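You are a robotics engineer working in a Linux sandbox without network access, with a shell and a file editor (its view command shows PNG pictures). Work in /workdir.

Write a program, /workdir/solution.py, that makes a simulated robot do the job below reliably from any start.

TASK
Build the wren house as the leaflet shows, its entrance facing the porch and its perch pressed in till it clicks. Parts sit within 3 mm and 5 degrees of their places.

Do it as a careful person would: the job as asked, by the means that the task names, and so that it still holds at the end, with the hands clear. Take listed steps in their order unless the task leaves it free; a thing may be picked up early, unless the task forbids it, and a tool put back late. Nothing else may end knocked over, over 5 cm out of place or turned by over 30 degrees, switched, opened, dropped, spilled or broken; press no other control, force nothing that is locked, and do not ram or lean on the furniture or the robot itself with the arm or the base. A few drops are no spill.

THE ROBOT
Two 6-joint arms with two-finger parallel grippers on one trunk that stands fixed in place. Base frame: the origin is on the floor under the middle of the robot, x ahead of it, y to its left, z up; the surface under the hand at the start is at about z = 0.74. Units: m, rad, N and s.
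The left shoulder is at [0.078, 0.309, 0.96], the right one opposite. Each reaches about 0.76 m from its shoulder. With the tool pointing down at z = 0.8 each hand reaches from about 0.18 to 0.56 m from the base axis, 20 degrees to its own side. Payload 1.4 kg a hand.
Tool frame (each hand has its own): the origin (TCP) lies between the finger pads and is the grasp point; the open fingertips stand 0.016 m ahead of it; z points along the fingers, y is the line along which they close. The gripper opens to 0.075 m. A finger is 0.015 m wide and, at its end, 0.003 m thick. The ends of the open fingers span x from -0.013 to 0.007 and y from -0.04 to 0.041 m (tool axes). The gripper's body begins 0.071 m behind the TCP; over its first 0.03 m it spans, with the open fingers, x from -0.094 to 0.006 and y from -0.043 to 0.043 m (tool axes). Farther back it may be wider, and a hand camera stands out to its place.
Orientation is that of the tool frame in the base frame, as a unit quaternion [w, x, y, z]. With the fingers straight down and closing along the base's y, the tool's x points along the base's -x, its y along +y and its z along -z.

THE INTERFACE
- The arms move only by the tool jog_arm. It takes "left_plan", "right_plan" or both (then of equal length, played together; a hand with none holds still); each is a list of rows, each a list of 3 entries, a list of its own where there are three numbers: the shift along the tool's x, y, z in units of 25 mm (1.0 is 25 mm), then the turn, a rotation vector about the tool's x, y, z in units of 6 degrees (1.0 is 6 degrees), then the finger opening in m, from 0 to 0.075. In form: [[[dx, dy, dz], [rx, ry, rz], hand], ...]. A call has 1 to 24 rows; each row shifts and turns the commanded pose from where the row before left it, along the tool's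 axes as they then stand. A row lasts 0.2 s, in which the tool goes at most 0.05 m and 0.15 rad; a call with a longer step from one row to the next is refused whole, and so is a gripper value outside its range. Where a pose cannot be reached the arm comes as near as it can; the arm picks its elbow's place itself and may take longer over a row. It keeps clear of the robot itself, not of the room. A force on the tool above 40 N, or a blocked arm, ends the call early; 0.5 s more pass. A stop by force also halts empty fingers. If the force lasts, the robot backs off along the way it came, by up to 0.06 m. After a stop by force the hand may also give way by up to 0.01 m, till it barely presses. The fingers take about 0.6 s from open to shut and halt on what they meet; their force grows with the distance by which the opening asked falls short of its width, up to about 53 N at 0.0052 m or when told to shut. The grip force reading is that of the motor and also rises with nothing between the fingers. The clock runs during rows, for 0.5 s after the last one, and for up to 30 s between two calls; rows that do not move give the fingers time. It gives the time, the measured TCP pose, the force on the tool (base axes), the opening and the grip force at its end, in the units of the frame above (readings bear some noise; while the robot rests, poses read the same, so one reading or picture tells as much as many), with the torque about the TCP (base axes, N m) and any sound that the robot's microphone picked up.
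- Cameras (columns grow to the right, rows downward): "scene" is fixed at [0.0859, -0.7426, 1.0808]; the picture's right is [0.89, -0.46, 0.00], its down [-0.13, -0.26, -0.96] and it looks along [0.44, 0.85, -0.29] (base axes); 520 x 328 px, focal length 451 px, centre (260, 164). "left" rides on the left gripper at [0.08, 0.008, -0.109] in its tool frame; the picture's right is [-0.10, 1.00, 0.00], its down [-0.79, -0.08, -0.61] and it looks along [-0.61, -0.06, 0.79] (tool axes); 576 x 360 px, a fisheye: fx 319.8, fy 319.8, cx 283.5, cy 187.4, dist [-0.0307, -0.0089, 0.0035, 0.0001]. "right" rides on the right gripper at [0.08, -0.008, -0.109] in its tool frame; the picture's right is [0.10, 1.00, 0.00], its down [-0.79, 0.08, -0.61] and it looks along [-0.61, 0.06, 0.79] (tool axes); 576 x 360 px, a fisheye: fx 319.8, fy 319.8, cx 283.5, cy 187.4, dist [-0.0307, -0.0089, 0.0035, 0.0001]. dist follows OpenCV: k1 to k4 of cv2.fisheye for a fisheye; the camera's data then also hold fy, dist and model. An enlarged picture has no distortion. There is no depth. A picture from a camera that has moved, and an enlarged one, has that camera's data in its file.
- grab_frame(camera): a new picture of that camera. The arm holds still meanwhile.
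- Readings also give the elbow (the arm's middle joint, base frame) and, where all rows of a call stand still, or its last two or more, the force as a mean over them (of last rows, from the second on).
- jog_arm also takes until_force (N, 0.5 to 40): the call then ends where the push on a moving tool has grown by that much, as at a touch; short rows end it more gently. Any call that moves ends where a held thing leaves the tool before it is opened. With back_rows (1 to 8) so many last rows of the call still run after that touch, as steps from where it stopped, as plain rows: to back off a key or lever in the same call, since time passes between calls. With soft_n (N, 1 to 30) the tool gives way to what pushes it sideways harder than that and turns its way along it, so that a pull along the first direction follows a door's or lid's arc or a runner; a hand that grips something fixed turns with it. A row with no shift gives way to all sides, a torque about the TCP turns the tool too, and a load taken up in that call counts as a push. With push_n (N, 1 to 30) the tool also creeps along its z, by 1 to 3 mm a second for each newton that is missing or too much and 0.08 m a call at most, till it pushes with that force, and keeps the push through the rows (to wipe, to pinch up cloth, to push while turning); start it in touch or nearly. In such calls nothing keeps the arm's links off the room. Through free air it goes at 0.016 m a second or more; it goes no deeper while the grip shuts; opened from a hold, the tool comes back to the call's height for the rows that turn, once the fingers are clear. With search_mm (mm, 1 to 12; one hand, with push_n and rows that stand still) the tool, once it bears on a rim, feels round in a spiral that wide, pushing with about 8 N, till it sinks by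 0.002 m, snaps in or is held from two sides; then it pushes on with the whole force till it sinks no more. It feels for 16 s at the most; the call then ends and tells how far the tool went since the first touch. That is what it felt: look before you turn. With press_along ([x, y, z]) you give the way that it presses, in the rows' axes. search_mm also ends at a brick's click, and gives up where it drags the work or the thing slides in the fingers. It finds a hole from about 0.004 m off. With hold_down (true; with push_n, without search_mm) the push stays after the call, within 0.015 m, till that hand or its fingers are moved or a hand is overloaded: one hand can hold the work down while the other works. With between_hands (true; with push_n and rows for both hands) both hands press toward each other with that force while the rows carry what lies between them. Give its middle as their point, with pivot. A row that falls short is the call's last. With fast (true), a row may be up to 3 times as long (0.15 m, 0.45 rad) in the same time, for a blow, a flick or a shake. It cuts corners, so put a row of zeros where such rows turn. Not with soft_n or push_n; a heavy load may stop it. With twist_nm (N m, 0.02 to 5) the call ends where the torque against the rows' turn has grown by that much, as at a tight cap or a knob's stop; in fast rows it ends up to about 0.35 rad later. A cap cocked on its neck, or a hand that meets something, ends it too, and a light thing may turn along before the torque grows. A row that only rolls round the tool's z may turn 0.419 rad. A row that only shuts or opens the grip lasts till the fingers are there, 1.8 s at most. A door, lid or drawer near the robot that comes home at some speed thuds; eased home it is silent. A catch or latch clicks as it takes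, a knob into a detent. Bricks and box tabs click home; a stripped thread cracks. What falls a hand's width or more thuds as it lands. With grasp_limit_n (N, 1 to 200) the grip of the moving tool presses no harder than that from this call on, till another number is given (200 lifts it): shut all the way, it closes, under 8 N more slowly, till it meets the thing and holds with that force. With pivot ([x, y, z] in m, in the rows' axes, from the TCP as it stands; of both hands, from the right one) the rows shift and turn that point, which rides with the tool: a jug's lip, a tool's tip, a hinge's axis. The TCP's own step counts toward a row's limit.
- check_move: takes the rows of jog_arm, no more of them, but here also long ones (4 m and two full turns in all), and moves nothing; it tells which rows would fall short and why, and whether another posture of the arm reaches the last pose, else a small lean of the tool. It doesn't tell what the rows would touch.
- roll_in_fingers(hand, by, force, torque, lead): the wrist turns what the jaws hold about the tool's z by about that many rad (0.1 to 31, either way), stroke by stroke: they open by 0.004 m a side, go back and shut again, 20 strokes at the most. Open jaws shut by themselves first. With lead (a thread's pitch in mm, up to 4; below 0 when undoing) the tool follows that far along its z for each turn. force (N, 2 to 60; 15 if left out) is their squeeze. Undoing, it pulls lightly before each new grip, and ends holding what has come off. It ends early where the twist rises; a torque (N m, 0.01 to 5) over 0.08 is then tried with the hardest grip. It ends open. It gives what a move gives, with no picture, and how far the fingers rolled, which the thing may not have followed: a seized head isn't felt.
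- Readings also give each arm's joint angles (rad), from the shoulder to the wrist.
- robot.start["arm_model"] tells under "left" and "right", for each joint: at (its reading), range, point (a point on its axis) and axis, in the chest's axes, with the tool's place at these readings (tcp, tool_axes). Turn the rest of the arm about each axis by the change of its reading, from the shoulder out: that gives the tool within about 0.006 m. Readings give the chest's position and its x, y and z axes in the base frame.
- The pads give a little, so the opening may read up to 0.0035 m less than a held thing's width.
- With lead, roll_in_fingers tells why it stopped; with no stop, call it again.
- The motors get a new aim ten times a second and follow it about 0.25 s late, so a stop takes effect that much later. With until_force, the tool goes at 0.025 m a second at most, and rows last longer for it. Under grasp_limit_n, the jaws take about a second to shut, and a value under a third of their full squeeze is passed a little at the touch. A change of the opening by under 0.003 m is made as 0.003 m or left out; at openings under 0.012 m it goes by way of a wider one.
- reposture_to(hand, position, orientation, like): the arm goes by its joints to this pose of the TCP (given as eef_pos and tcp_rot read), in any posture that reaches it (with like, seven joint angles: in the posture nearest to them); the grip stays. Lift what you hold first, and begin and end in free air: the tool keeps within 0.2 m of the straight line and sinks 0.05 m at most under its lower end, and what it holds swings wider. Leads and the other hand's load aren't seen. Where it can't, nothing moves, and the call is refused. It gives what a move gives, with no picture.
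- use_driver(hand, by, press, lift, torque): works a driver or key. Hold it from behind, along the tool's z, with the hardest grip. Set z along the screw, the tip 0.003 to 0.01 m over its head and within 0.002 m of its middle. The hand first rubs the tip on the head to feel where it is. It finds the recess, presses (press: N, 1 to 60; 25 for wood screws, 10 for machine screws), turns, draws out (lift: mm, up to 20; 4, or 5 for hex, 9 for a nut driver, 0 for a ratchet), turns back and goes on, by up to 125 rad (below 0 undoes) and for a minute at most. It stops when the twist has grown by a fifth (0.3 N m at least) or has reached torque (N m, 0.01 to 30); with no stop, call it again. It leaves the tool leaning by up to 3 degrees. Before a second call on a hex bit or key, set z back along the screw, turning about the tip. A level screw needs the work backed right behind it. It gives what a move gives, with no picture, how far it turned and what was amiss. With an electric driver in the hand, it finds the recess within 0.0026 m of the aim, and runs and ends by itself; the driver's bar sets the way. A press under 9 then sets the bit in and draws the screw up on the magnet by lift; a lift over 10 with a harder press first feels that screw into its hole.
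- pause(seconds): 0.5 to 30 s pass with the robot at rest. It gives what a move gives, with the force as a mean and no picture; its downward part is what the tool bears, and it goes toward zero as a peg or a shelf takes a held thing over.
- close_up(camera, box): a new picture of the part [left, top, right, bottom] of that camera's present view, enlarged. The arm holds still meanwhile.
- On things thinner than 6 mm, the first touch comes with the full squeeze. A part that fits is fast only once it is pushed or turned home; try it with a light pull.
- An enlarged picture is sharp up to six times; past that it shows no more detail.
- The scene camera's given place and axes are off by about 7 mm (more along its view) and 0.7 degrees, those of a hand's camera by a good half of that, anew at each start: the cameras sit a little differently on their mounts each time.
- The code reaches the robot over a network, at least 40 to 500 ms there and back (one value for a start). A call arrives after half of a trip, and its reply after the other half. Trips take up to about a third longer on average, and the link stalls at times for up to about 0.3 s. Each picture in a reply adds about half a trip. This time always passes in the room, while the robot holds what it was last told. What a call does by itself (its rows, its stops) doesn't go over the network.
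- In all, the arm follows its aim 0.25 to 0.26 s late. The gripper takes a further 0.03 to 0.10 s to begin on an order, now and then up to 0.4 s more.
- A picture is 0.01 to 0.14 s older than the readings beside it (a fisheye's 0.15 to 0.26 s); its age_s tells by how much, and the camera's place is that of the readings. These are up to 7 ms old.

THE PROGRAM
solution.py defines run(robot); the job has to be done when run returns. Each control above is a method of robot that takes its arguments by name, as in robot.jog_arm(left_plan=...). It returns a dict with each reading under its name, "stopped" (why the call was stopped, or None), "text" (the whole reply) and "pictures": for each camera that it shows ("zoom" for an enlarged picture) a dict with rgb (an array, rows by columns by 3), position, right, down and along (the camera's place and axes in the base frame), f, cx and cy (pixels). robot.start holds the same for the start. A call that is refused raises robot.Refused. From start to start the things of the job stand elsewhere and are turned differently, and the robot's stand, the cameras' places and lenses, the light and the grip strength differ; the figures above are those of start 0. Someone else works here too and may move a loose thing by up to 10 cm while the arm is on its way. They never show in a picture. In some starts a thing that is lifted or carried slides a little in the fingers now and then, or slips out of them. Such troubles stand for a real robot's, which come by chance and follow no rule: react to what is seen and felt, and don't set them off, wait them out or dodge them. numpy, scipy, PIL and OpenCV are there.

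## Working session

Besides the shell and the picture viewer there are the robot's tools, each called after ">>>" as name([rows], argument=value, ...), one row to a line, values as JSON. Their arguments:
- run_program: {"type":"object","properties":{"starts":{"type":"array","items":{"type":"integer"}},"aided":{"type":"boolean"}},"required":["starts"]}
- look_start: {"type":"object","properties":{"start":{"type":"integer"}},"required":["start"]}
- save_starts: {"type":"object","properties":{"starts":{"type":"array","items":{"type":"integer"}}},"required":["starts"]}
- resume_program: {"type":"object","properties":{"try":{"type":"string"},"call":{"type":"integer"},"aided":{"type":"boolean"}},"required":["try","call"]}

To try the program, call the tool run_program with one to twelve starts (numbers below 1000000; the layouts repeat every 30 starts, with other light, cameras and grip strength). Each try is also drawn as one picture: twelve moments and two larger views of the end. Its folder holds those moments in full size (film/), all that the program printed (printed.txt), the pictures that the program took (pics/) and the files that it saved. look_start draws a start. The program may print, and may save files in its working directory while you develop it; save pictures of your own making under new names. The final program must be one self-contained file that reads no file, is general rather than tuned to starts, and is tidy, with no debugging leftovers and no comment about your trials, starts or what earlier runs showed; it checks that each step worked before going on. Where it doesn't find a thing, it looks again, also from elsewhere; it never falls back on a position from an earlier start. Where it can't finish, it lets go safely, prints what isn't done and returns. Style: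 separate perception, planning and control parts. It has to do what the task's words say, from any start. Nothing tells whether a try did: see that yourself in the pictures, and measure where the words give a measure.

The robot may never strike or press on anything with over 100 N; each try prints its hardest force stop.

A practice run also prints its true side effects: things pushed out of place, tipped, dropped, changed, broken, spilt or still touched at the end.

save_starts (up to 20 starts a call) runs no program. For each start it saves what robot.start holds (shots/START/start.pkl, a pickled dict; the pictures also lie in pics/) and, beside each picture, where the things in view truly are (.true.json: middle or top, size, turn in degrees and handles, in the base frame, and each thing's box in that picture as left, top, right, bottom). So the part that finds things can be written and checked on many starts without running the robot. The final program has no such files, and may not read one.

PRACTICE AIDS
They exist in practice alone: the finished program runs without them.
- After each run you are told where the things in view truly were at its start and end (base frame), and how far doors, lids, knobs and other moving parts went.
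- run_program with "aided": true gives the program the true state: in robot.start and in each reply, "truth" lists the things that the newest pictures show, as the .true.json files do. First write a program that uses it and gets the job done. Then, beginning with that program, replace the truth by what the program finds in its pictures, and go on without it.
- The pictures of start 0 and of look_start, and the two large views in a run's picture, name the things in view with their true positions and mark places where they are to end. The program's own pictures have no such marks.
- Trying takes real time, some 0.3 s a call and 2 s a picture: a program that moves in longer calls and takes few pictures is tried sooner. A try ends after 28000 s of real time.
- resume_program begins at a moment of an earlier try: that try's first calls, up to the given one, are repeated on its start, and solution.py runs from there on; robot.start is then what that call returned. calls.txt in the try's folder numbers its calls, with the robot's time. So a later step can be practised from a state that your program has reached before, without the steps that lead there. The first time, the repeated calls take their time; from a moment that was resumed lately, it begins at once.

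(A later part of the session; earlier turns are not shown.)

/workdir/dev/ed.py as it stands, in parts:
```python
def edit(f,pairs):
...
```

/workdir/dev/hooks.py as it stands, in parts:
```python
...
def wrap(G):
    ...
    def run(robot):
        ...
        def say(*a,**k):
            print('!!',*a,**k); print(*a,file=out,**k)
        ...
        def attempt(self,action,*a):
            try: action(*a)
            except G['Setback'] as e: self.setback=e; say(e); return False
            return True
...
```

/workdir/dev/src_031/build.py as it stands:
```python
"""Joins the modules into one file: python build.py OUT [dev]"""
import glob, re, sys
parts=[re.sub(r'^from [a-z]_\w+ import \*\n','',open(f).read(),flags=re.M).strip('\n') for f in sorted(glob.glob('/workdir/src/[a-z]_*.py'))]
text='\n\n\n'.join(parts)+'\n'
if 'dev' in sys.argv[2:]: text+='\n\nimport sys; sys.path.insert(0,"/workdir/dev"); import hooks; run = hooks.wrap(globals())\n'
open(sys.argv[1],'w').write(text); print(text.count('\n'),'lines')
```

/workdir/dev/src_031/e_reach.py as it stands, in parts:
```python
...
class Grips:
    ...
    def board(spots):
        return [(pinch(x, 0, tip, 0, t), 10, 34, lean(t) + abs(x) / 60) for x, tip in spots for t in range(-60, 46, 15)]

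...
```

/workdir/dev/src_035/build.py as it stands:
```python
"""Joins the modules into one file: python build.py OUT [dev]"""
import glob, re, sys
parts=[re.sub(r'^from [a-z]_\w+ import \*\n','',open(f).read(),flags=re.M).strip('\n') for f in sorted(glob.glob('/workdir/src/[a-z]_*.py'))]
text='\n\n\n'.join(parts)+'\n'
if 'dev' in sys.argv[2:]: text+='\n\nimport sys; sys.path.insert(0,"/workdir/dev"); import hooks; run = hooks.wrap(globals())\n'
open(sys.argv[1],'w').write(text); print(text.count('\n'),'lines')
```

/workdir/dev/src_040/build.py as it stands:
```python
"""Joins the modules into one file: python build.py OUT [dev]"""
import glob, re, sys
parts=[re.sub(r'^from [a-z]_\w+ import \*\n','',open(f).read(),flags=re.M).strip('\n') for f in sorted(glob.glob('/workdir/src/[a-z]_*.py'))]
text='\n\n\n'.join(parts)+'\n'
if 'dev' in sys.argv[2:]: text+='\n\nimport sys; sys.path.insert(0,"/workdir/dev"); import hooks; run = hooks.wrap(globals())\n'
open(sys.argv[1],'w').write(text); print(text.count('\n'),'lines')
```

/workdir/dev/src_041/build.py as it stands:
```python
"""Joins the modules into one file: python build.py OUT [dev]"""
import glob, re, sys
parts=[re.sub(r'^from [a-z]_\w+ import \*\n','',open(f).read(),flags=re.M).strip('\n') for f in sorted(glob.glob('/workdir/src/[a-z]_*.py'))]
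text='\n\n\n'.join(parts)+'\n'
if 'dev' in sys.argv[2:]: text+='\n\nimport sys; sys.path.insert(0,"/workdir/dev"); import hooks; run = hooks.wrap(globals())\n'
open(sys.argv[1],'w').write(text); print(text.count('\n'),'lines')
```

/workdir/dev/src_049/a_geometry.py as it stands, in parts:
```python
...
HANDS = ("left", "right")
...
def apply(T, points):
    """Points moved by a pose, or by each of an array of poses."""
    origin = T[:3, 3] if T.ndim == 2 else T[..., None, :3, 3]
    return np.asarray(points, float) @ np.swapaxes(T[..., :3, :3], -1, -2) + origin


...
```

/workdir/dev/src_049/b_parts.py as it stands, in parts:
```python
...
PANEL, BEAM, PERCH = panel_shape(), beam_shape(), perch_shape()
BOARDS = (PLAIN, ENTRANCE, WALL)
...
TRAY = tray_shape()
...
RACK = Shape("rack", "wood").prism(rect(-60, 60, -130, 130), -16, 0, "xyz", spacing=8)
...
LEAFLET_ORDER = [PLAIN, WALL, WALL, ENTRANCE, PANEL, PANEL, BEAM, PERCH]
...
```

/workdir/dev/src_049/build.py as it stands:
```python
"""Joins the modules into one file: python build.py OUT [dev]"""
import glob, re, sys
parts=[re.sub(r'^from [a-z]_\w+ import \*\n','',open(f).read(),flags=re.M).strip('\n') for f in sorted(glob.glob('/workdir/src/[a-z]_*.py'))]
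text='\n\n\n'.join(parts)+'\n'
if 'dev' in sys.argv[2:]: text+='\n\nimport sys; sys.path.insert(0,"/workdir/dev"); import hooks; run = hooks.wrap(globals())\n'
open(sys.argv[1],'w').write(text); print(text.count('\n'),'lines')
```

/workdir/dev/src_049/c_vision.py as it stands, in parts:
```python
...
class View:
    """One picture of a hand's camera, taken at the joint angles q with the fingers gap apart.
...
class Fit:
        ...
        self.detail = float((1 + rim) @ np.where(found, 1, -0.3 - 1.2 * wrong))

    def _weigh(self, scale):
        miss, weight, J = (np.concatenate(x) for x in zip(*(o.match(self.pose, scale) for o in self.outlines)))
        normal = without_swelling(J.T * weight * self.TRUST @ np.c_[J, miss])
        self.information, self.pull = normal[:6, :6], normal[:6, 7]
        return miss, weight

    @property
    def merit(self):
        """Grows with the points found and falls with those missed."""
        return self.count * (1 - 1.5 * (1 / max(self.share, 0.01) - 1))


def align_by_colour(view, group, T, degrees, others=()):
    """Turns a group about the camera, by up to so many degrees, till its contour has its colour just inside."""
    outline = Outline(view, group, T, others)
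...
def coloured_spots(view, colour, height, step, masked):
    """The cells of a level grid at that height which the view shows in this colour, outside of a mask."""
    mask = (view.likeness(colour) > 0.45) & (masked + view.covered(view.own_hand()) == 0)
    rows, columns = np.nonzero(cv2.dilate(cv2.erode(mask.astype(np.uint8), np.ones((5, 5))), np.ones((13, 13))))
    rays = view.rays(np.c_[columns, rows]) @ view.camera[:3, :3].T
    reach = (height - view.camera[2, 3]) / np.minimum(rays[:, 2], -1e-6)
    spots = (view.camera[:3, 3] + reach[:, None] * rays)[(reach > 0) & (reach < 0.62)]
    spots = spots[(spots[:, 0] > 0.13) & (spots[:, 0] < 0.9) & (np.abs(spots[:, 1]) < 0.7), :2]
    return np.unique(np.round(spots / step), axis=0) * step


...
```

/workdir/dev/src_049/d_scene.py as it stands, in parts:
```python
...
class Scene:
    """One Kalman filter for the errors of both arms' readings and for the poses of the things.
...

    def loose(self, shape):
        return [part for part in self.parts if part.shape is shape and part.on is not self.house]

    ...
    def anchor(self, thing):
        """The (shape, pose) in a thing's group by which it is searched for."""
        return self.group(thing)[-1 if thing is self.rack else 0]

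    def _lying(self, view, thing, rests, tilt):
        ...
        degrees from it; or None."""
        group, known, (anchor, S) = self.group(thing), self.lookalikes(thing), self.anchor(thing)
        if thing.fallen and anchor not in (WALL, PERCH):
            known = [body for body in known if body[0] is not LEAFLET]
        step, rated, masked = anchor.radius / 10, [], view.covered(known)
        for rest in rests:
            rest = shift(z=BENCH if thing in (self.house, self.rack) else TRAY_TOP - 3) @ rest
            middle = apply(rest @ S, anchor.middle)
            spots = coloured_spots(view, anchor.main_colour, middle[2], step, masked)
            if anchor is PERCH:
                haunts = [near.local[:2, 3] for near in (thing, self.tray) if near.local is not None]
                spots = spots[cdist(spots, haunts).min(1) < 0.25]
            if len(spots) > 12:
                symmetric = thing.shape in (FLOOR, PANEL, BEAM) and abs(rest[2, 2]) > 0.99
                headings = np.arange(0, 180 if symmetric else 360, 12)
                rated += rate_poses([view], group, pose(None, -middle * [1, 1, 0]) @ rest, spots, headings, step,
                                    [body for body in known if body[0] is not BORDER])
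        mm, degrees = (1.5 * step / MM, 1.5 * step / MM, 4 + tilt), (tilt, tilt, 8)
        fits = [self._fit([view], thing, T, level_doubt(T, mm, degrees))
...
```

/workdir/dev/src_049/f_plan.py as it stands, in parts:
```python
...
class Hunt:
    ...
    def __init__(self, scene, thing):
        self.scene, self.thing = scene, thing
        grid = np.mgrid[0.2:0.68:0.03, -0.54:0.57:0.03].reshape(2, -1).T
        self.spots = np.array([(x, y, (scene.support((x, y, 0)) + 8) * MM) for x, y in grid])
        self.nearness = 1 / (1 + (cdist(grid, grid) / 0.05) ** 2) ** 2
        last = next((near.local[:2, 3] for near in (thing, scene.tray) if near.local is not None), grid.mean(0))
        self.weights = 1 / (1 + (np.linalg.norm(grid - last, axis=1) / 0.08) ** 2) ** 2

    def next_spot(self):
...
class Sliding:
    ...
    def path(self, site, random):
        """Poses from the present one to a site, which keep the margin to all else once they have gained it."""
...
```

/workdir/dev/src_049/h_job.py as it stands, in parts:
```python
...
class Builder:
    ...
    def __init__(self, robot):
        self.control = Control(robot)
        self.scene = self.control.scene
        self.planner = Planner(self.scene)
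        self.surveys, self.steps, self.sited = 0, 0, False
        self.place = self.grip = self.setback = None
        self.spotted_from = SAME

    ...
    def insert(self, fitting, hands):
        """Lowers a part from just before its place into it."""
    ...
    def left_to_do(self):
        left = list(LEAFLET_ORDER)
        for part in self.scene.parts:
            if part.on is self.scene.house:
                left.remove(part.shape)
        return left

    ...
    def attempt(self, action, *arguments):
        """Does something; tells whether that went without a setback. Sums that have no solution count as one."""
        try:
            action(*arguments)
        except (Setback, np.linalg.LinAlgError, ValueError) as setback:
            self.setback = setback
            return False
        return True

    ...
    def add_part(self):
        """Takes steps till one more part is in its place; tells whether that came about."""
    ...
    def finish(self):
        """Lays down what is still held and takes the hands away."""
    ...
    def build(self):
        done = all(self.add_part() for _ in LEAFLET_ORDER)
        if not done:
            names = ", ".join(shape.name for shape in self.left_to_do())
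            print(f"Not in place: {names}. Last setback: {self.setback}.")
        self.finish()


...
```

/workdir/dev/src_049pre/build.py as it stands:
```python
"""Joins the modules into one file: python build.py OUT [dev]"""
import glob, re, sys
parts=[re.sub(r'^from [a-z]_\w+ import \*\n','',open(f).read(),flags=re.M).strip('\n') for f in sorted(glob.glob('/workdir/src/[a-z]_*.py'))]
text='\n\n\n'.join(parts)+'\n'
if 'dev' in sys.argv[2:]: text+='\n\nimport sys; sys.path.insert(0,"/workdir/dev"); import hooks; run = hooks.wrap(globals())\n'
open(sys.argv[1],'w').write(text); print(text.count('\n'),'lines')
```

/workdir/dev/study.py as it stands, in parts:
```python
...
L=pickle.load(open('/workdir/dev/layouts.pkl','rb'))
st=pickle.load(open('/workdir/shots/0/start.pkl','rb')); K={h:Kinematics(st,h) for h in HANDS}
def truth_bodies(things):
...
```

```bash
cd /workdir; grep -n "FETCH\|INSERT" runs/049_start310/log.txt | head -8; awk '/FETCH wall/{c++} c==2' runs/049_start310/log.txt | sed -n 14,100p | cut -c1-190
```

```text
50:  21.5 #17 FETCH plain gable
75:  61.1 #35 INSERT  
96:  71.9 #48 FETCH wall
124: 110.3 #68 INSERT  
142: 116.2 #76 FETCH wall
169: 151.4 #95 INSERT  
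244: 192.2 #145 FETCH entrance gable
270: 226.3 #163 INSERT  
 134.7 #87 WITHDRAW left
       l p[440.3 452.2 882.7] lag[ 0.7  0.8  1.8 -0.2  0.1  0.1] F[ 0.5 -0.3 -1.2] gap 9.2   
 136.3 #88 DELIVER wall
       l p[513.  283.4 939.4] lag[ 11.   34.  -73.6 -13.4   0.8 -21. ] F[-3.3  0.5 -1.2] gap 9.2   
       l p[496.  243.  871.7] lag[ 1.4  0.6 -0.9  0.1  0.2 -0.2] F[-1.1  0.8 -0.5] gap 9.2   
         v029l sight floor ok 0.96/409 [ 0.2 -0.7 -0.2 -0.1 -0.  -0. ] s2
         v029l sight wall ok 0.83/71 [ 0.7 -0.3 -0.1 -0.4 -0.1  0.1] s1
 145.3 #91 WATCH right wall
       r p[452.1  15.4 977.8] lag[-3.1  2.8 -4.  -0.3 -0.5  0.1] F[-0.4  0.1  0.5] gap 75.0   
         v030r sight floor ok 0.97/626 [ 0.8  0.  -0.6  0.1  0.  -0.2] s3
         v030r sight wall ok 0.99/142 [ 0.8  0.3 -0.8  0.1 -0.3  0.1] s2
         v031l sight floor ok 0.98/413 [ 0.  -0.2  0.  -0.  -0.   0. ] s1
         v031l sight wall ok 0.78/67 [-0.6 -0.   0.4 -0.   0.3 -0. ] s1
       l p[495.  247.6 860.7] lag[-0.2  1.7  0.   0.2  0.1 -0.1] F[2.  0.4 0.1] gap 9.2   
 151.4 #95 INSERT  
         v032r sight floor ok 0.97/585 [-0.1 -0.  -0.   0.   0.  -0. ] s1
         v032r sight wall ok 1.00/144 [ 0.4  0.4 -0.7  0.1 -0.1  0.1] s2
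         v033l sight floor ok 0.90/374 [-0.6  0.1 -0.   0.   0.1  0. ] s3
         v033l sight wall ok 0.88/71 [-0.3 -0.   0.3  0.   0.1 -0. ] s2
       l p[493.4 248.7 858.9] lag[-0.8  0.8 -0.8 -0.2  0.2  0.2] F[ 2.2 -0.2 -1.2] gap 9.2   
       l p[492.7 249.  857.7] lag[ 0.1  0.3  0.3 -0.2 -0.4 -0.2] F[ 2.6  0.3 -0.4] gap 9.2   
       l p[493.  249.2 858.8] lag[-0.2  0.7 -0.8 -0.1 -0.2 -0.1] F[-2.5  0.3  0.3] gap 9.2   
       l p[491.9 249.3 857. ] lag[ 0.8 -0.3  0.8  0.1  0.1  0.2] F[0.5 0.5 0.5] gap 9.2   
       l p[491.9 249.  855.8] lag[ -3.8  -0.4 -15.3   0.1   0.1   0.1] F[-2.3  0.3 -0.4] gap 9.2 U stopped in row 3 (left hand): the force on the tool changed by as much 
   => depth 0.2 of 14 offsets [ 0.5  0.5 13.7  0.5  0.4 13.8]
       l p[492.7 248.5 859.6] lag[-0.1  0.1  1.5 -0.2  0.1  0. ] F[ 0.5  0.5 -1. ] gap 9.2   
         v034r sight floor ok 0.96/581 [ 0.1  0.3  0.3  0.1 -0.  -0.1] s2
         v034r sight wall ok 1.00/143 [ 0.8  0.2 -0.1  0.  -0.2  0.1] s0
         v035l sight floor ok 0.94/388 [-0.1 -0.   0.3 -0.  -0.   0.2] s3
         v035l sight wall ok 0.84/65 [-0.3 -0.   0.4  0.   0.  -0.1] s3
       l p[495.3 248.7 859.3] lag[-1.7  2.6 -1.3 -0.2 -0.2  0. ] F[ 0.1 -0.7  1. ] gap 9.2   
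       l p[492.4 249.6 856.9] lag[ 1.   0.5  0.5 -0.4  0.4 -0.1] F[ 2.3 -0.1 -0.6] gap 9.2   
       l p[490.4 248.5 856.1] lag[ 1.1 -1.7  1.3  0.1  0.2 -0.1] F[ 1.7  0.2 -0.9] gap 9.2   
       l p[493.2 248.9 858.5] lag[-0.3  0.9 -0.8  0.1 -0.2 -0. ] F[-2.2 -0.3  0.2] gap 9.2   
       l p[493.8 249.1 858.4] lag[-0.5  1.5 -0.7 -0.2 -0.3 -0. ] F[ 0.6  0.8 -1.4] gap 9.2   
       l p[490.7 248.5 857.3] lag[ 0.7 -1.5  0.1  0.4  0.5  0. ] F[ 0.8  0.  -0.4] gap 9.2   
       l p[492.2 248.3 857.1] lag[-0.  -0.2  0.6  0.1 -0.   0. ] F[ 1.  -1.  -0.4] gap 9.2   
       l p[491.  248.6 854.9] lag[ -3.4  -1.3 -14.8  -0.2  -0.2  -0.2] F[ 1.2 -0.6  2.3] gap 9.2 U stopped in row 3 (left hand): the force on the tool changed by as much 
   => depth 0.7 of 14 offsets [ 0.3  0.9 13.3  0.3  1.1 13.2]
       l p[492.6 248.6 859.5] lag[ 0.2  0.3  1.1  0.2  0.2 -0.2] F[-2.7 -0.3  0.3] gap 9.2   
         v036r sight floor ok 0.96/581 [-0.  -0.2  0.2  0.  -0.  -0. ] s1
         v036r sight wall ok 0.99/142 [ 0.2  0.3 -0.2  0.1 -0.1  0. ] s0
         v037l sight floor ok 0.93/383 [-0.3  0.4 -0.4  0.   0.1  0.1] s2
         v037l sight wall ok 0.85/64 [-0.4 -0.   0.5  0.  -0.  -0.1] s4
       l p[494.3 247.8 856.8] lag[-0.3  0.5  1.   0.1 -0.  -0.1] F[-1.1  0.   0.4] gap 9.2   
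       l p[494.2 247.8 855.5] lag[ -4.6   0.3 -15.1   0.2   0.   -0.1] F[-3.6  0.  -0.5] gap 9.2 U stopped in row 3 (left hand): the force on the tool changed by as much 
   => depth 0.2 of 14 offsets [-1.5 -1.  13.8 -1.5 -0.9 13.8]
       l p[491.7 249.4 859.1] lag[ 1.5 -0.1  1.3  0.2  0.5 -0.1] F[ 1.5 -0.2 -0.9] gap 9.2   
         v038r sight floor ok 0.96/580 [-0.1 -0.   0.3  0.  -0.  -0. ] s1
         v038r sight wall ok 0.98/113 [ 0.5  0.4 -0.8  0.1  0.1 -0. ] s1
         v039l sight floor ok 0.94/395 [-0.1  0.2  0.1 -0.1 -0.   0.2] s5
         v039l sight wall ok 0.79/56 [-0.6 -0.   0.7  0.  -0.  -0.1] s7
       l p[493.6 248.  859.6] lag[-2.5  2.2 -1.2 -0.1 -0.3  0. ] F[ 1.5  0.1 -1.5] gap 9.2   
       l p[490.1 249.1 857.5] lag[ 0.6 -0.3  0.2 -0.1  0.1  0. ] F[ 3.4 -0.9 -0.5] gap 9.2   
       l p[490.1 249.1 855.6] lag[ -3.6  -0.3 -15.3  -0.2   0.1   0. ] F[-1.7 -0.1 -1. ] gap 9.2 U stopped in row 4 (left hand): the force on the tool changed by as much 
   => depth 0.2 of 14 offsets [ 1.6  1.  13.7  1.6  1.  13.8]
       l p[492.1 247.4 859.3] lag[-0.5 -0.4  1.7  0.2 -0.3  0. ] F[-2.2  0.1 -1.2] gap 9.2   
         v040r sight floor ok 0.96/579 [-0.  -0.2  0.1  0.  -0.  -0.1] s0
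         v040r sight wall ok 1.00/143 [ 0.6  0.1 -0.1 -0.   0.   0.1] s1
         v041l sight floor ok 0.91/366 [-0.3  0.  -0.4 -0.   0.1  0. ] s2
         v041l sight wall ok 0.76/54 [-0.4 -0.   0.5  0.   0.1 -0.1] s4
       l p[493.2 246.  857.3] lag[-0.9  0.9  0.8  0.  -0.3  0.2] F[ 0.9 -0.2 -0.4] gap 9.2   
       l p[491.2 246.8 857.9] lag[ 0.5 -0.5 -0.2  0.  -0.  -0.1] F[ 2.1 -0.1 -0.6] gap 9.2   
       l p[492.3 246.2 858.6] lag[-0.7  0.3 -0.6  0.1  0.1  0.1] F[-1.   0.3  0.7] gap 9.2   
       l p[491.9 246.3 855.8] lag[ -4.4  -0.1 -15.4   0.1   0.1   0. ] F[-3.   0.6 -1.7] gap 9.2 U stopped in row 4 (left hand): the force on the tool changed by as much 
   => depth -0.0 of 14 offsets [-1.   1.3 13.9 -1.   1.2 14. ]
       l p[492.3 248.  859.4] lag[ 0.5  0.   1.3  0.2 -0.1 -0.2] F[-0.7 -0.7 -1. ] gap 9.2   
         v042r sight floor ok 0.95/574 [-0.1 -0.1 -0.   0.   0.  -0.1] s0
         v042r sight wall ok 1.00/143 [ 0.4  0.4 -0.9  0.1 -0.2  0. ] s1
         v043l sight floor ok 0.92/380 [ 0.1 -0.2  0.2 -0.1 -0.   0.1] s2
         v043l sight wall ok 0.78/56 [-0.4 -0.   0.5  0.   0.1 -0.1] s4
       l p[495.1 250.1 858.4] lag[-0.8  2.5 -0.4 -0.3 -0.1  0.2] F[ 1.1 -0.1 -0.4] gap 9.2   
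       l p[490.9 248.8 857.7] lag[ 0.1 -1.8  0.1  0.2  0.2 -0.1] F[ 1.8 -0.2 -0.3] gap 9.2   
       l p[494.1 248.9 858.8] lag[-1.5  1.1 -0.6 -0.2 -0.4  0.1] F[ 0.1 -0.1  0.7] gap 9.2   
       l p[491.6 249.8 857. ] lag[ 0.8 -0.7  0.6  0.1  0.1 -0.2] F[-1.2  0.3  0.1] gap 9.2   
       l p[494.6 249.3 859.9] lag[-1.6  1.7 -1.7 -0.2 -0.2 -0.1] F[ 0.1  0.4 -1.8] gap 9.2   
       l p[491.7 250.2 856.5] lag[ 1.3 -0.5  1.1 -0.1  0.1 -0. ] F[ 1.3  0.  -0.8] gap 9.2   
       l p[492.4 249.1 841.4] lag[-0.8 -0.3 -1.3  0.  -0.3  0.3] F[1.1 0.7 4. ] gap 9.2 U  
   => depth 14.4 of 14 offsets [ 0.1 -0.7 -0.4  0.1 -0.9 -0.6]
 189.4 #141 RELEASE wall
       l p[492.5 249.3 840.5] lag[ 0.4  0.2  0.8  0.   0.1 -0. ] F[-1.   0.1  0.9] gap 23.1   
 190.4 #142 WITHDRAW left
       l p[492.5 249.2 887.5] lag[ 0.2 -0.5  1.   0.2  0.   0.2] F[ 0.9 -0.2 -0.5] gap 23.1   
 192.2 #143 CHECK wall  
         v044r sight floor ok 0.97/571 [ 0.1 -0.2  0.1  0.  -0.  -0.1] s1
         v044r sight wall ok 1.00/134 [-0.  -0.1 -0.4  0.  -0.1 -0.1] s0
         v045l sight floor ok 0.93/523 [ 0.5 -0.5  0.3 -0.1 -0.1  0. ] s1
```

```bash
cd /workdir; sed -n 60,260p runs/050_start342/calls.txt | awk '{printf "%s:%s:%s ", $1,$2,substr($4,1,1)} END{print ""}'; ls runs/050_start342/pics | grep png | sed -n 1,200p | tr '\n' ' '
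```

```text
60:103.6:j 61:104.5:j 62:107.8:j 63:108.8:j 64:109.0:g 65:111.1:j 66:111.3:g 67:112.5:j 68:113.5:j 69:115.0:j 70:118.1:j 71:118.2:g 72:122.1:j 73:122.2:c 74:122.6:g 75:124.0:j 76:124.1:c 77:124.4:g 78:125.6:j 79:126.7:j 80:127.9:j 81:128.9:j 82:129.0:c 83:129.4:g 84:130.6:j 85:131.6:j 86:133.0:j 87:134.1:j 88:134.2:c 89:134.7:g 90:136.0:j 91:137.0:j 92:138.1:j 93:139.1:j 94:140.5:j 95:141.6:j 96:141.7:c 97:142.2:g 98:143.4:j 99:144.5:j 100:145.5:j 101:146.6:j 102:147.6:j 103:149.2:j 104:150.3:j 105:150.4:c 106:150.9:g 107:152.2:j 108:153.2:j 109:154.2:j 110:155.3:j 111:156.3:j 112:157.9:j 113:159.0:j 114:159.1:c 115:159.5:g 116:160.8:j 117:161.8:j 118:162.9:j 119:163.9:j 120:165.5:j 121:166.6:j 122:166.7:c 123:167.2:g 124:168.4:j 125:169.5:j 126:170.6:j 127:172.2:j 128:173.2:j 129:173.4:c 130:173.8:g 131:175.1:j 132:176.1:j 133:177.2:j 134:178.2:j 135:179.3:j 136:180.8:j 137:181.9:j 138:182.0:c 139:182.4:g 140:183.7:j 141:184.8:j 142:186.3:j 143:187.4:j 144:187.5:c 145:187.9:g 146:189.2:j 147:190.2:j 148:192.4:j 149:193.5:j 150:195.4:j 151:195.6:c 152:196.0:c 153:200.6:j 154:203.2:j 155:204.3:j 156:204.7:g 157:206.8:j 158:207.0:g 159:208.1:j 160:209.2:j 161:210.2:j 162:211.3:j 163:212.9:j 164:218.6:j 165:219.8:j 166:219.9:g 167:223.8:j 168:224.0:c 169:224.3:g 170:225.7:j 171:225.8:c 172:226.1:c 173:227.3:j 174:228.4:j 175:229.4:j 176:230.5:j 177:231.5:j 178:232.6:j 179:233.6:j 180:234.7:j 181:235.7:j 182:238.2:j 183:239.2:j 184:241.1:j 185:241.2:c 186:241.5:c 187:245.6:j 188:248.5:j 189:249.5:j 190:249.6:g 191:252.0:j 192:252.1:g 193:253.3:j 194:254.3:j 195:255.4:j 196:257.0:j 197:262.4:j 198:262.5:g 199:266.9:j 200:267.1:c 201:271.3:j 202:271.5:c 203:272.1:g 204:273.5:j 205:277.4:j 206:278.9:j 207:279.0:g 208:282.6:j 209:282.8:c 210:285.1:j 211:285.2:c 212:287.6:j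 213:287.7:c 214:288.3:g 215:290.7:j 216:291.8:j 217:296.2:j 218:299.6:j 219:299.8:g 220:303.2:j 221:303.3:c 222:303.9:g 223:304.3:c 224:307.6:j 225:315.0:j 226:316.7:j 227:317.9:j 228:322.6:j 229:322.7:c 230:325.1:j 231:325.3:c 232:326.5:j 233:327.5:j 234:328.6:j 235:329.6:j 236:330.6:j 237:332.3:j 238:336.6:j 239:336.7:c 240:339.7:j 241:343.6:j 242:344.4:j 243:344.6:c 244:346.6:j 245:346.7:c 246:348.0:j 247:349.1:j 248:350.1:j 249:351.1:j 250:353.2:j 251:357.9:j 252:363.6:j 253:364.4:j 254:364.5:c 255:366.0:j 256:369.1:j 257:369.2:c 258:369.5:c 259:371.0:j 260:371.1:c 
000_left.png 000_right.png 000_scene.png 003_right.png 004_zoom.png 007_right.png 009_right.png 014_left.png 015_zoom.png 018_left.png 020_left.png 024_left.png 027_left.png 036_left.png 042_zoom.png 044_left.png 057_left.png 059_zoom.png 060_left.png 063_zoom.png 064_left.png 071_zoom.png 072_zoom.png 078_left.png 081_left.png 087_left.png 089_zoom.png 090_left.png 092_zoom.png 093_left.png 099_zoom.png 100_left.png 106_zoom.png 107_left.png 115_zoom.png 116_left.png 125_zoom.png 126_left.png 135_zoom.png 136_left.png 144_zoom.png 145_left.png 152_zoom.png 153_left.png 161_zoom.png 162_left.png 168_zoom.png 169_left.png 176_zoom.png 177_zoom.png 182_left.png 184_left.png 193_left.png 195_zoom.png 196_left.png 198_zoom.png 199_zoom.png 213_zoom.png 214_zoom.png 219_left.png 221_left.png 228_left.png 230_zoom.png 232_zoom.png 233_left.png 238_left.png 240_zoom.png 242_zoom.png 244_zoom.png 245_left.png 251_left.png 253_zoom.png 254_left.png 255_zoom.png 262_zoom.png 264_zoom.png 273_zoom.png 277_zoom.png 279_zoom.png 289_zoom.png 293_zoom.png 294_zoom.png 296_zoom.png 297_zoom.png 303_zoom.png 304_zoom.png 310_zoom.png 311_zoom.png 318_zoom.png 319_zoom.png 323_right.png 325_right.png 334_right.png 337_zoom.png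 338_right.png 340_zoom.png 341_right.png 350_zoom.png 351_right.png 356_zoom.png 358_zoom.png 363_right.png 367_zoom.png 368_right.png 370_zoom.png 371_right.png 377_zoom.png 378_right.png 383_zoom.png 385_right.png 391_right.png 393_zoom.png 394_right.png 396_zoom.png 397_right.png 403_zoom.png 404_zoom.png 405_right.png 410_right.png 411_zoom.png 414_zoom.png 416_zoom.png 421_zoom.png 423_right.png 428_zoom.png 430_right.png 431_zoom.png 436_zoom.png 438_zoom.png 447_zoom.png 448_zoom.png 451_zoom.png 452_zoom.png 454_zoom.png 455_zoom.png 457_zoom.png 458_zoom.png 459_zoom.png 460_zoom.png 462_zoom.png 463_zoom.png 466_right.png 470_zoom.png 471_zoom.png 480_right.png 481_zoom.png 482_zoom.png 487_right.png 488_zoom.png 489_zoom.png 
```

```bash
cd /workdir/dev; cat ed.py; cat > /tmp/e1.py <<'EOF'
import sys; sys.path.insert(0,'/workdir/dev')
from ed import edit
edit('d_scene.py',[
('''    def loose(self, shape):
''','''    @property
    def front(self):
        """The x at which the bench begins: a little before the boards that stand on it."""
        boards = [board for board in (self.rack, self.tray) if board.local is not None]
        return min((apply(board.local, board.shape.vertices)[:, 0].min() for board in boards), default=0.18) - 0.05

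    def loose(self, shape):
'''),
('''            spots = coloured_spots(view, anchor.main_colour, middle[2], step, masked)
''','''            spots = coloured_spots(view, anchor.main_colour, middle[2], step, masked)
            spots = spots[spots[:, 0] > self.front]
'''),
])
edit('c_vision.py',[('''    spots = spots[(spots[:, 0] > 0.13) & (spots[:, 0] < 0.9) & (np.abs(spots[:, 1]) < 0.7), :2]
''','''    spots = spots[(spots[:, 0] < 0.9) & (np.abs(spots[:, 1]) < 0.7), :2]
''')])
edit('f_plan.py',[
('''        grid = np.mgrid[0.2:0.68:0.03, -0.54:0.57:0.03].reshape(2, -1).T
''','''        grid = np.mgrid[max(scene.front, 0.2):0.68:0.03, -0.54:0.57:0.03].reshape(2, -1).T
'''),
('''        last = next((near.local[:2, 3] for near in (thing, scene.tray) if near.local is not None), grid.mean(0))
        self.weights = 1 / (1 + (np.linalg.norm(grid - last, axis=1) / 0.08) ** 2) ** 2
''','''        home = scene.rack if thing.shape in BOARDS else scene.tray
        haunts = [near.local[:2, 3] for near in (thing, home) if near.local is not None] or [grid.mean(0)]
        self.weights = 1 / (1 + (cdist(grid, haunts) / 0.08) ** 2) ** 2 @ [1, 0.15][:len(haunts)]
'''),
])
edit('h_job.py',[
('''            self.setback = setback
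            return False
''','''            print(f"Setback: {setback}.")
            return False
'''),
('''        self.place = self.grip = self.setback = None
''','''        self.place = self.grip = None
'''),
('''        done = all(self.add_part() for _ in LEAFLET_ORDER)
        if not done:
            names = ", ".join(shape.name for shape in self.left_to_do())
            print(f"Not in place: {names}. Last setback: {self.setback}.")
        self.finish()
''','''        done = all(self.add_part() for _ in LEAFLET_ORDER)
        self.finish()
        names = ", ".join(shape.name for shape in self.left_to_do())
        print("The house is built, and the perch has clicked." if done else f"Not in place: {names}.")
'''),
])
EOF
python /tmp/e1.py; cd ..; grep -n "setback" src/*.py | grep -v '"""'; grep -n "^BOARDS" src/*.py; cat dev/t_stock.py | head -50
```

```text
def edit(f,pairs):
    f='/workdir/src/'+f; s=open(f).read()
    for a,b in pairs:
        if isinstance(a,tuple):
            assert s.count(a[0])==1,(f,a[0],s.count(a[0]))
            i=s.index(a[0]); j=s.index(a[1],i) if a[1] else len(s); s=s[:i]+b+s[j:]
        else:
            assert s.count(a)==1,(f,a,s.count(a)); s=s.replace(a,b)
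    open(f,'w').write(s)
src/h_job.py:458:        except (Setback, np.linalg.LinAlgError, ValueError) as setback:
src/h_job.py:459:            print(f"Setback: {setback}.")
src/b_parts.py:211:BOARDS = (PLAIN, ENTRANCE, WALL)
"""Offline survey test: python t_stock.py RUNPREFIX ..."""
from rp import *
import study
def survey_views(d):
    st=pickle.load(open(d+'/start.pkl','rb'))
    arms={h:Kinematics(st,h) for h in HANDS}; X0={h:inv(read_pose(st,h))@camera_of(st['pictures'][h]) for h in HANDS}
    sc=Scene(arms,X0); files=[f for f in sorted(glob.glob(d+'/pics/*.png'),key=lambda f:int(os.path.basename(f).split('_')[0])) if not os.path.basename(f).startswith('000')]
    V=[];ff=[];hand=None;first={h:[st['pictures'][h]] for h in HANDS}; done=set()
    for n,f in enumerate(files,1):
        if len(V)==6 and 'zoom' not in f or len(V)==6 and hand in done: break
        p=picture(d,n)
        if 'zoom' not in f: hand='left' if 'left' in f else 'right'
        if len(first[hand])<4: first[hand].append(p)
        v=View(p,colour_cast(first[hand]),hand,arms[hand].inverse(camera_of(p)@inv(X0[hand]))[0],0.075); sc.arm_moved(hand,v.q)
        if 'zoom' in f:
            ff.append(sc.find_fingers(v))
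            if ff[-1]: done.add(hand)
        else: V.append(v)
    return sc,V,ff
def report(sc,lay):
    B=study.truth_bodies(study.L[lay]); out=''; worst=0
    for th in [sc.house,sc.rack,sc.tray]+sc.parts[4:]:
        if th.local is None: out+=f' {th.shape.name[:2]}:NONE'; continue
        e=min((mmdeg(twist_of(T@S@inv(sc.where(th)))*[0,0,0,1,1,1]+np.r_[(T@S)[:3,3]-sc.where(th)[:3,3],0,0,0]) for sh,T in B if sh is th.shape for S in (LIKE_TURNS[sh] if sh in LIKE_TURNS else [SAME])),key=np.linalg.norm)
        if th.shape is PERCH: e=np.r_[apply([T for sh,T in B if sh is PERCH][0],PERCH.middle)-apply(sc.where(th),PERCH.middle),0,0,0]*1e3
        out+=' %s:%s'%(th.shape.name[:2],','.join('%d'%x for x in np.round(e[[0,1,2,5]])))+('!' if np.linalg.norm(e[:3])>30 or np.linalg.norm(e[3:])>9 else '')
    return out+('' if sc.leaflet.local is not None else ' le:NONE')
if __name__=='__main__':
    ds=[d for a in sys.argv[1:] for d in sorted(glob.glob('/workdir/runs/'+a+'*'))]
    for d in ds:
        t0=time.time(); sc,V,ff=survey_views(d); fits=[]
        for name in('sight','search','search_wide'):
            def wrap(f):
                def g(*a,**k): r=f(*a,**k); fits.append(r); return r
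                return g
            setattr(sc,name,wrap(getattr(sc,name)))
        sc.take_stock(V)
        print(d[14:],''.join('FT'[f] for f in ff),report(sc,int(d.split('start')[1])%30),'%.0fs'%(time.time()-t0),flush=True)
    if len(ds)==1: snaps.mont([draw(v,fits) for v in V],'/tmp/m.png',3,1)
```

```bash
cd /workdir/dev; python - <<'EOF'
from ed import edit
edit('f_plan.py',[('''        self.weights = 1 / (1 + (cdist(grid, haunts) / 0.08) ** 2) ** 2 @ [1, 0.15][:len(haunts)]
''','''        self.weights = (1 / (1 + (cdist(grid, haunts) / 0.08) ** 2) ** 2) @ [1, 0.15][:len(haunts)]
''')])
s=open('t_stock.py').read()
s=s.replace("sc=Scene(arms,X0);","sc=Scene(arms,X0,{h:View(st['pictures'][h],(0,0),h,None,0.075) for h in HANDS});")
open('t_stock.py','w').write(s)
s=open('hooks.py').read()
s=s.replace("except G['Setback'] as e: self.setback=e; say(e); return False","except G['Setback'] as e: say(e); return False")
open('hooks.py','w').write(s)
EOF
(python t_stock.py 049_start283 049_start30 049_start310 049_start311 > /tmp/a.txt 2>&1 &) ; python t_stock.py 049_start314 049_start319 049_start32; sleep 20; cat /tmp/a.txt
```

```text
Traceback (most recent call last):
  File "/workdir/dev/t_stock.py", line 37, in <module>
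    sc.take_stock(V)
    ~~~~~~~~~~~~~^^^
  File "/workdir/src/d_scene.py", line 446, in take_stock
    measure(self.house, right + left)
    ~~~~~~~^^^^^^^^^^^^^^^^^^^^^^^^^^
  File "/workdir/src/d_scene.py", line 441, in measure
    fit = self.search(first, thing) if thing.missing else None
          ~~~~~~~~~~~^^^^^^^^^^^^^^
  File "/workdir/dev/t_stock.py", line 34, in g
    def g(*a,**k): r=f(*a,**k); fits.append(r); return r
                     ~^^^^^^^^
  File "/workdir/src/d_scene.py", line 415, in search
    or best_fit(self._lying(view, thing, *way) for view in views for way in ways))
       ~~~~~~~~^^^^^^^^^^^^^^^^^^^^^^^^^^^^^^^^^^^^^^^^^^^^^^^^^^^^^^^^^^^^^^^^^^
  File "/workdir/src/d_scene.py", line 465, in best_fit
    return max((fit for fit in fits if fit is not None), key=lambda fit: fit.merit, default=None)
  File "/workdir/src/d_scene.py", line 465, in <genexpr>
    return max((fit for fit in fits if fit is not None), key=lambda fit: fit.merit, default=None)
                               ^^^^
  File "/workdir/src/d_scene.py", line 415, in <genexpr>
    or best_fit(self._lying(view, thing, *way) for view in views for way in ways))
                ~~~~~~~~~~~^^^^^^^^^^^^^^^^^^^
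  File "/workdir/src/d_scene.py", line 374, in _lying
    fits = [self._fit([view], thing, T, level_doubt(T, mm, degrees))
            ~~~~~~~~~^^^^^^^^^^^^^^^^^^^^^^^^^^^^^^^^^^^^^^^^^^^^^^^
  File "/workdir/src/d_scene.py", line 284, in _fit
    return Fit(views, self.group(thing), guess, covariance, self.blinds(views[0].hand, thing), reach)
                                                            ~~~~~~~~~~~^^^^^^^^^^^^^^^^^^^^^^
  File "/workdir/src/d_scene.py", line 290, in blinds
    tool, fingers = self.tool(other), hand_shape(round(self.gap[other], 3))
                                                       ~~~~~~~~^^^^^^^
KeyError: 'left'
Traceback (most recent call last):
  File "/workdir/dev/t_stock.py", line 37, in <module>
    sc.take_stock(V)
    ~~~~~~~~~~~~~^^^
  File "/workdir/src/d_scene.py", line 446, in take_stock
    measure(self.house, right + left)
    ~~~~~~~^^^^^^^^^^^^^^^^^^^^^^^^^^
  File "/workdir/src/d_scene.py", line 441, in measure
    fit = self.search(first, thing) if thing.missing else None
          ~~~~~~~~~~~^^^^^^^^^^^^^^
  File "/workdir/dev/t_stock.py", line 34, in g
    def g(*a,**k): r=f(*a,**k); fits.append(r); return r
                     ~^^^^^^^^
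  File "/workdir/src/d_scene.py", line 415, in search
    or best_fit(self._lying(view, thing, *way) for view in views for way in ways))
       ~~~~~~~~^^^^^^^^^^^^^^^^^^^^^^^^^^^^^^^^^^^^^^^^^^^^^^^^^^^^^^^^^^^^^^^^^^
  File "/workdir/src/d_scene.py", line 465, in best_fit
    return max((fit for fit in fits if fit is not None), key=lambda fit: fit.merit, default=None)
  File "/workdir/src/d_scene.py", line 465, in <genexpr>
    return max((fit for fit in fits if fit is not None), key=lambda fit: fit.merit, default=None)
                               ^^^^
  File "/workdir/src/d_scene.py", line 415, in <genexpr>
    or best_fit(self._lying(view, thing, *way) for view in views for way in ways))
                ~~~~~~~~~~~^^^^^^^^^^^^^^^^^^^
  File "/workdir/src/d_scene.py", line 374, in _lying
    fits = [self._fit([view], thing, T, level_doubt(T, mm, degrees))
            ~~~~~~~~~^^^^^^^^^^^^^^^^^^^^^^^^^^^^^^^^^^^^^^^^^^^^^^^
  File "/workdir/src/d_scene.py", line 284, in _fit
    return Fit(views, self.group(thing), guess, covariance, self.blinds(views[0].hand, thing), reach)
                                                            ~~~~~~~~~~~^^^^^^^^^^^^^^^^^^^^^^
  File "/workdir/src/d_scene.py", line 290, in blinds
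    tool, fingers = self.tool(other), hand_shape(round(self.gap[other], 3))
                                                       ~~~~~~~~^^^^^^^
KeyError: 'left'
```

```bash
cd /workdir/dev; python - <<'EOF'
s=open('t_stock.py').read()
s=s.replace("    V=[];ff=[]","    sc.gap={h:0.075 for h in HANDS}\n    V=[];ff=[]")
open('t_stock.py','w').write(s)
EOF
(python t_stock.py 049_start283 049_start30 049_start310 049_start311 > /tmp/a.txt 2>&1 &) ; python t_stock.py 049_start314 049_start319 049_start32; sleep 25; cat /tmp/a.txt
```

```text
049_start314 TT  fl:-4,5,0,1 ra:-9,4,0,1 tr:-1,7,0,1 ro:-1,7,0,1 ro:0,8,0,1 ri:0,5,0,2 pe:0,7,0,0 19s
049_start319 TT  fl:4,-2,0,0 ra:6,-2,0,-1 tr:1,0,1,0 ro:0,-1,0,-1 ro:2,-1,0,-1 ri:2,0,0,0 pe:1,1,0,0 20s
049_start322 TT  fl:-7,-1,0,0 ra:-6,-2,0,0 tr:-9,1,0,0 ro:-10,1,0,-1 ro:-9,0,0,0 ri:-8,0,0,-1 pe:-10,4,0,0 22s
049_start325 TT  fl:5,-5,0,-1 ra:10,-6,0,-1 tr:-1,-4,1,-1 ro:1,-6,0,-1 ro:-2,-4,0,-1 ri:-1,-3,0,-1 pe:-2,-3,0,0 18s
049_start327 TT  fl:6,1,0,0 ra:8,1,0,0 tr:5,4,1,0 ro:6,3,0,0 ro:5,4,0,0 ri:5,5,0,0 pe:NONE 19s
049_start283 TT  fl:7,8,0,3 ra:-4,9,0,3 tr:18,12,0,2 ro:14,13,0,3 ro:22,15,0,2 ri:16,6,0,2 pe:22,9,0,0 17s
049_start302 TT  fl:5,-5,0,-1 ra:9,-6,0,-1 tr:-1,-3,1,-1 ro:-2,-5,0,-1 ro:1,-5,0,-1 ri:0,-2,0,-1 pe:-1,-2,0,0 19s
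049_start303 TT  fl:2,-18,0,-2 ra:12,-18,0,-2 tr:-9,-16,0,-2 ro:-5,-18,0,-2 ro:-12,-17,0,-2 ri:-6,-13,0,-2 pe:-6,-16,0,0 21s
049_start306 TT  fl:4,0,0,0 ra:4,-1,0,0 tr:2,1,0,0 ro:2,2,0,0 ro:3,0,0,0 ri:4,1,0,0 pe:3,2,0,0 21s
049_start308 TT  fl:-10,4,0,1 ra:-12,3,0,0 tr:-8,6,0,0 ro:-8,5,0,1 ro:-7,7,0,0 ri:-7,4,0,0 pe:-7,5,0,0 19s
049_start310 TT  fl:10,-15,0,-2 ra:19,-17,0,-2 tr:-4,-15,0,-2 ro:-7,-18,0,-2 ro:-1,-16,0,-2 ri:-2,-13,0,-3 pe:-7,-12,0,0 14s
```

```bash
cd /workdir; grep -n "perch" runs/049_start310/log.txt | head -5; grep -n -A6 "FETCH perch" runs/049_start310/log.txt | head -12 | cut -c1-150; cat runs/049_start311/log.txt | tail -3 | cut -c1-100; python - <<'EOF'
import sys; sys.path.insert(0,'/workdir/dev')
import study,numpy as np
from h_job import *
for sh,T in study.truth_bodies(study.L[10]):
    if sh in (PERCH,TRAY,RACK): print(sh.name,T[:3,3].round(3))
EOF
```

```text
49:         v004r search perch ok 0.70/96  s-1
424: 345.1 #256 FETCH perch
425: 345.1 #256 TAKE perch grip[-23.6   0.   11.4 170.7  -0.   57.1]
430:!! the perch is not seen where it should be
434: 358.4 #262 FIND perch
424: 345.1 #256 FETCH perch
425- 345.1 #256 TAKE perch grip[-23.6   0.   11.4 170.7  -0.   57.1]
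426-       l p[ 247.1  410.7 1006.3] lag[-1.7  0.4 -1.2  0.2  0.1  0. ] F[2.1 0.8 0.5] gap 58.8   
427-       r p[ 325.5  104.2 1053.8] lag[-0.9 -0.3 -0.3  0.  -0.1 -0. ] F[-0.9 -1.1 -0.8] gap 26.0   
428-       r p[ 282.2 -132.1  792. ] lag[ 7.7 11.3  2.6  0.2 -0.9 -7.2] F[-0.2  0.4  1.1] gap 26.0   
429-       r p[ 269.1 -140.1  788.5] lag[-0.2 -2.2  1.1  0.1 -0.1 -0.1] F[0.6 0.3 0.3] gap 26.0   
430-!! the perch is not seen where it should be
--
459: 378.9 #277 FETCH perch
460- 378.9 #277 TAKE perch grip[-22.8   0.   11.8 173.   -0.   49.6]
461-       r p[ 247.4 -412.7 1003.9] lag[-2.1 -2.8  1.1  0.1  0.2 -0.4] F[-0.6  0.9  0.2] gap 74.6   
462-       l p[ 245.9  410.7 1006.3] lag[ 0.2  0.5  0.  -0.2  0.  -0.1] F[-0.  -0.1 -0.2] gap 25.8   
       l p[ 245.7  409.8 1004.1] lag[-0.7  0.   0.8  0.8 -0.2  0. ] F[ 0.4 -1.1 -0.9] gap 24.5   
       r p[ 248.6 -410.8 1005. ] lag[-3.1 -1.   0.2  0.2 -0.  -0.2] F[ 0.2  1.  -1. ] gap 0.0   
errors {'left': array([-0.2,  0.1, -0.3, -0.9, -2.2, -1.1,  0. ,  0. ,  0.1,  0.6,  1.2,  0. ]), 'ri
perch [ 0.38 -0.23  0.76]
tray [ 0.48 -0.12  0.75]
rack [0.49 0.44 0.77]
```

```bash
cd /workdir/src; cp -r /workdir/src /workdir/dev/src_051; python build.py ../solution.py dev; cd ../dev; timeout 500 python mock2.py 3 2>&1 | tail -5; df -h /workdir | tail -1
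```

```text
2866 lines
    take perch[ 445. -100.  746.] left[-23.   3.  11. 159.   6.  46.]
    deliver perch[ 445. -101.  769.]
    release perch[430.  56. 795.]
The house is built, and the perch has clicked.
3 left [] sim 465 calls 253 pics 95 cpu 24
/dev/vda        252G   12G   70G  15% /
```

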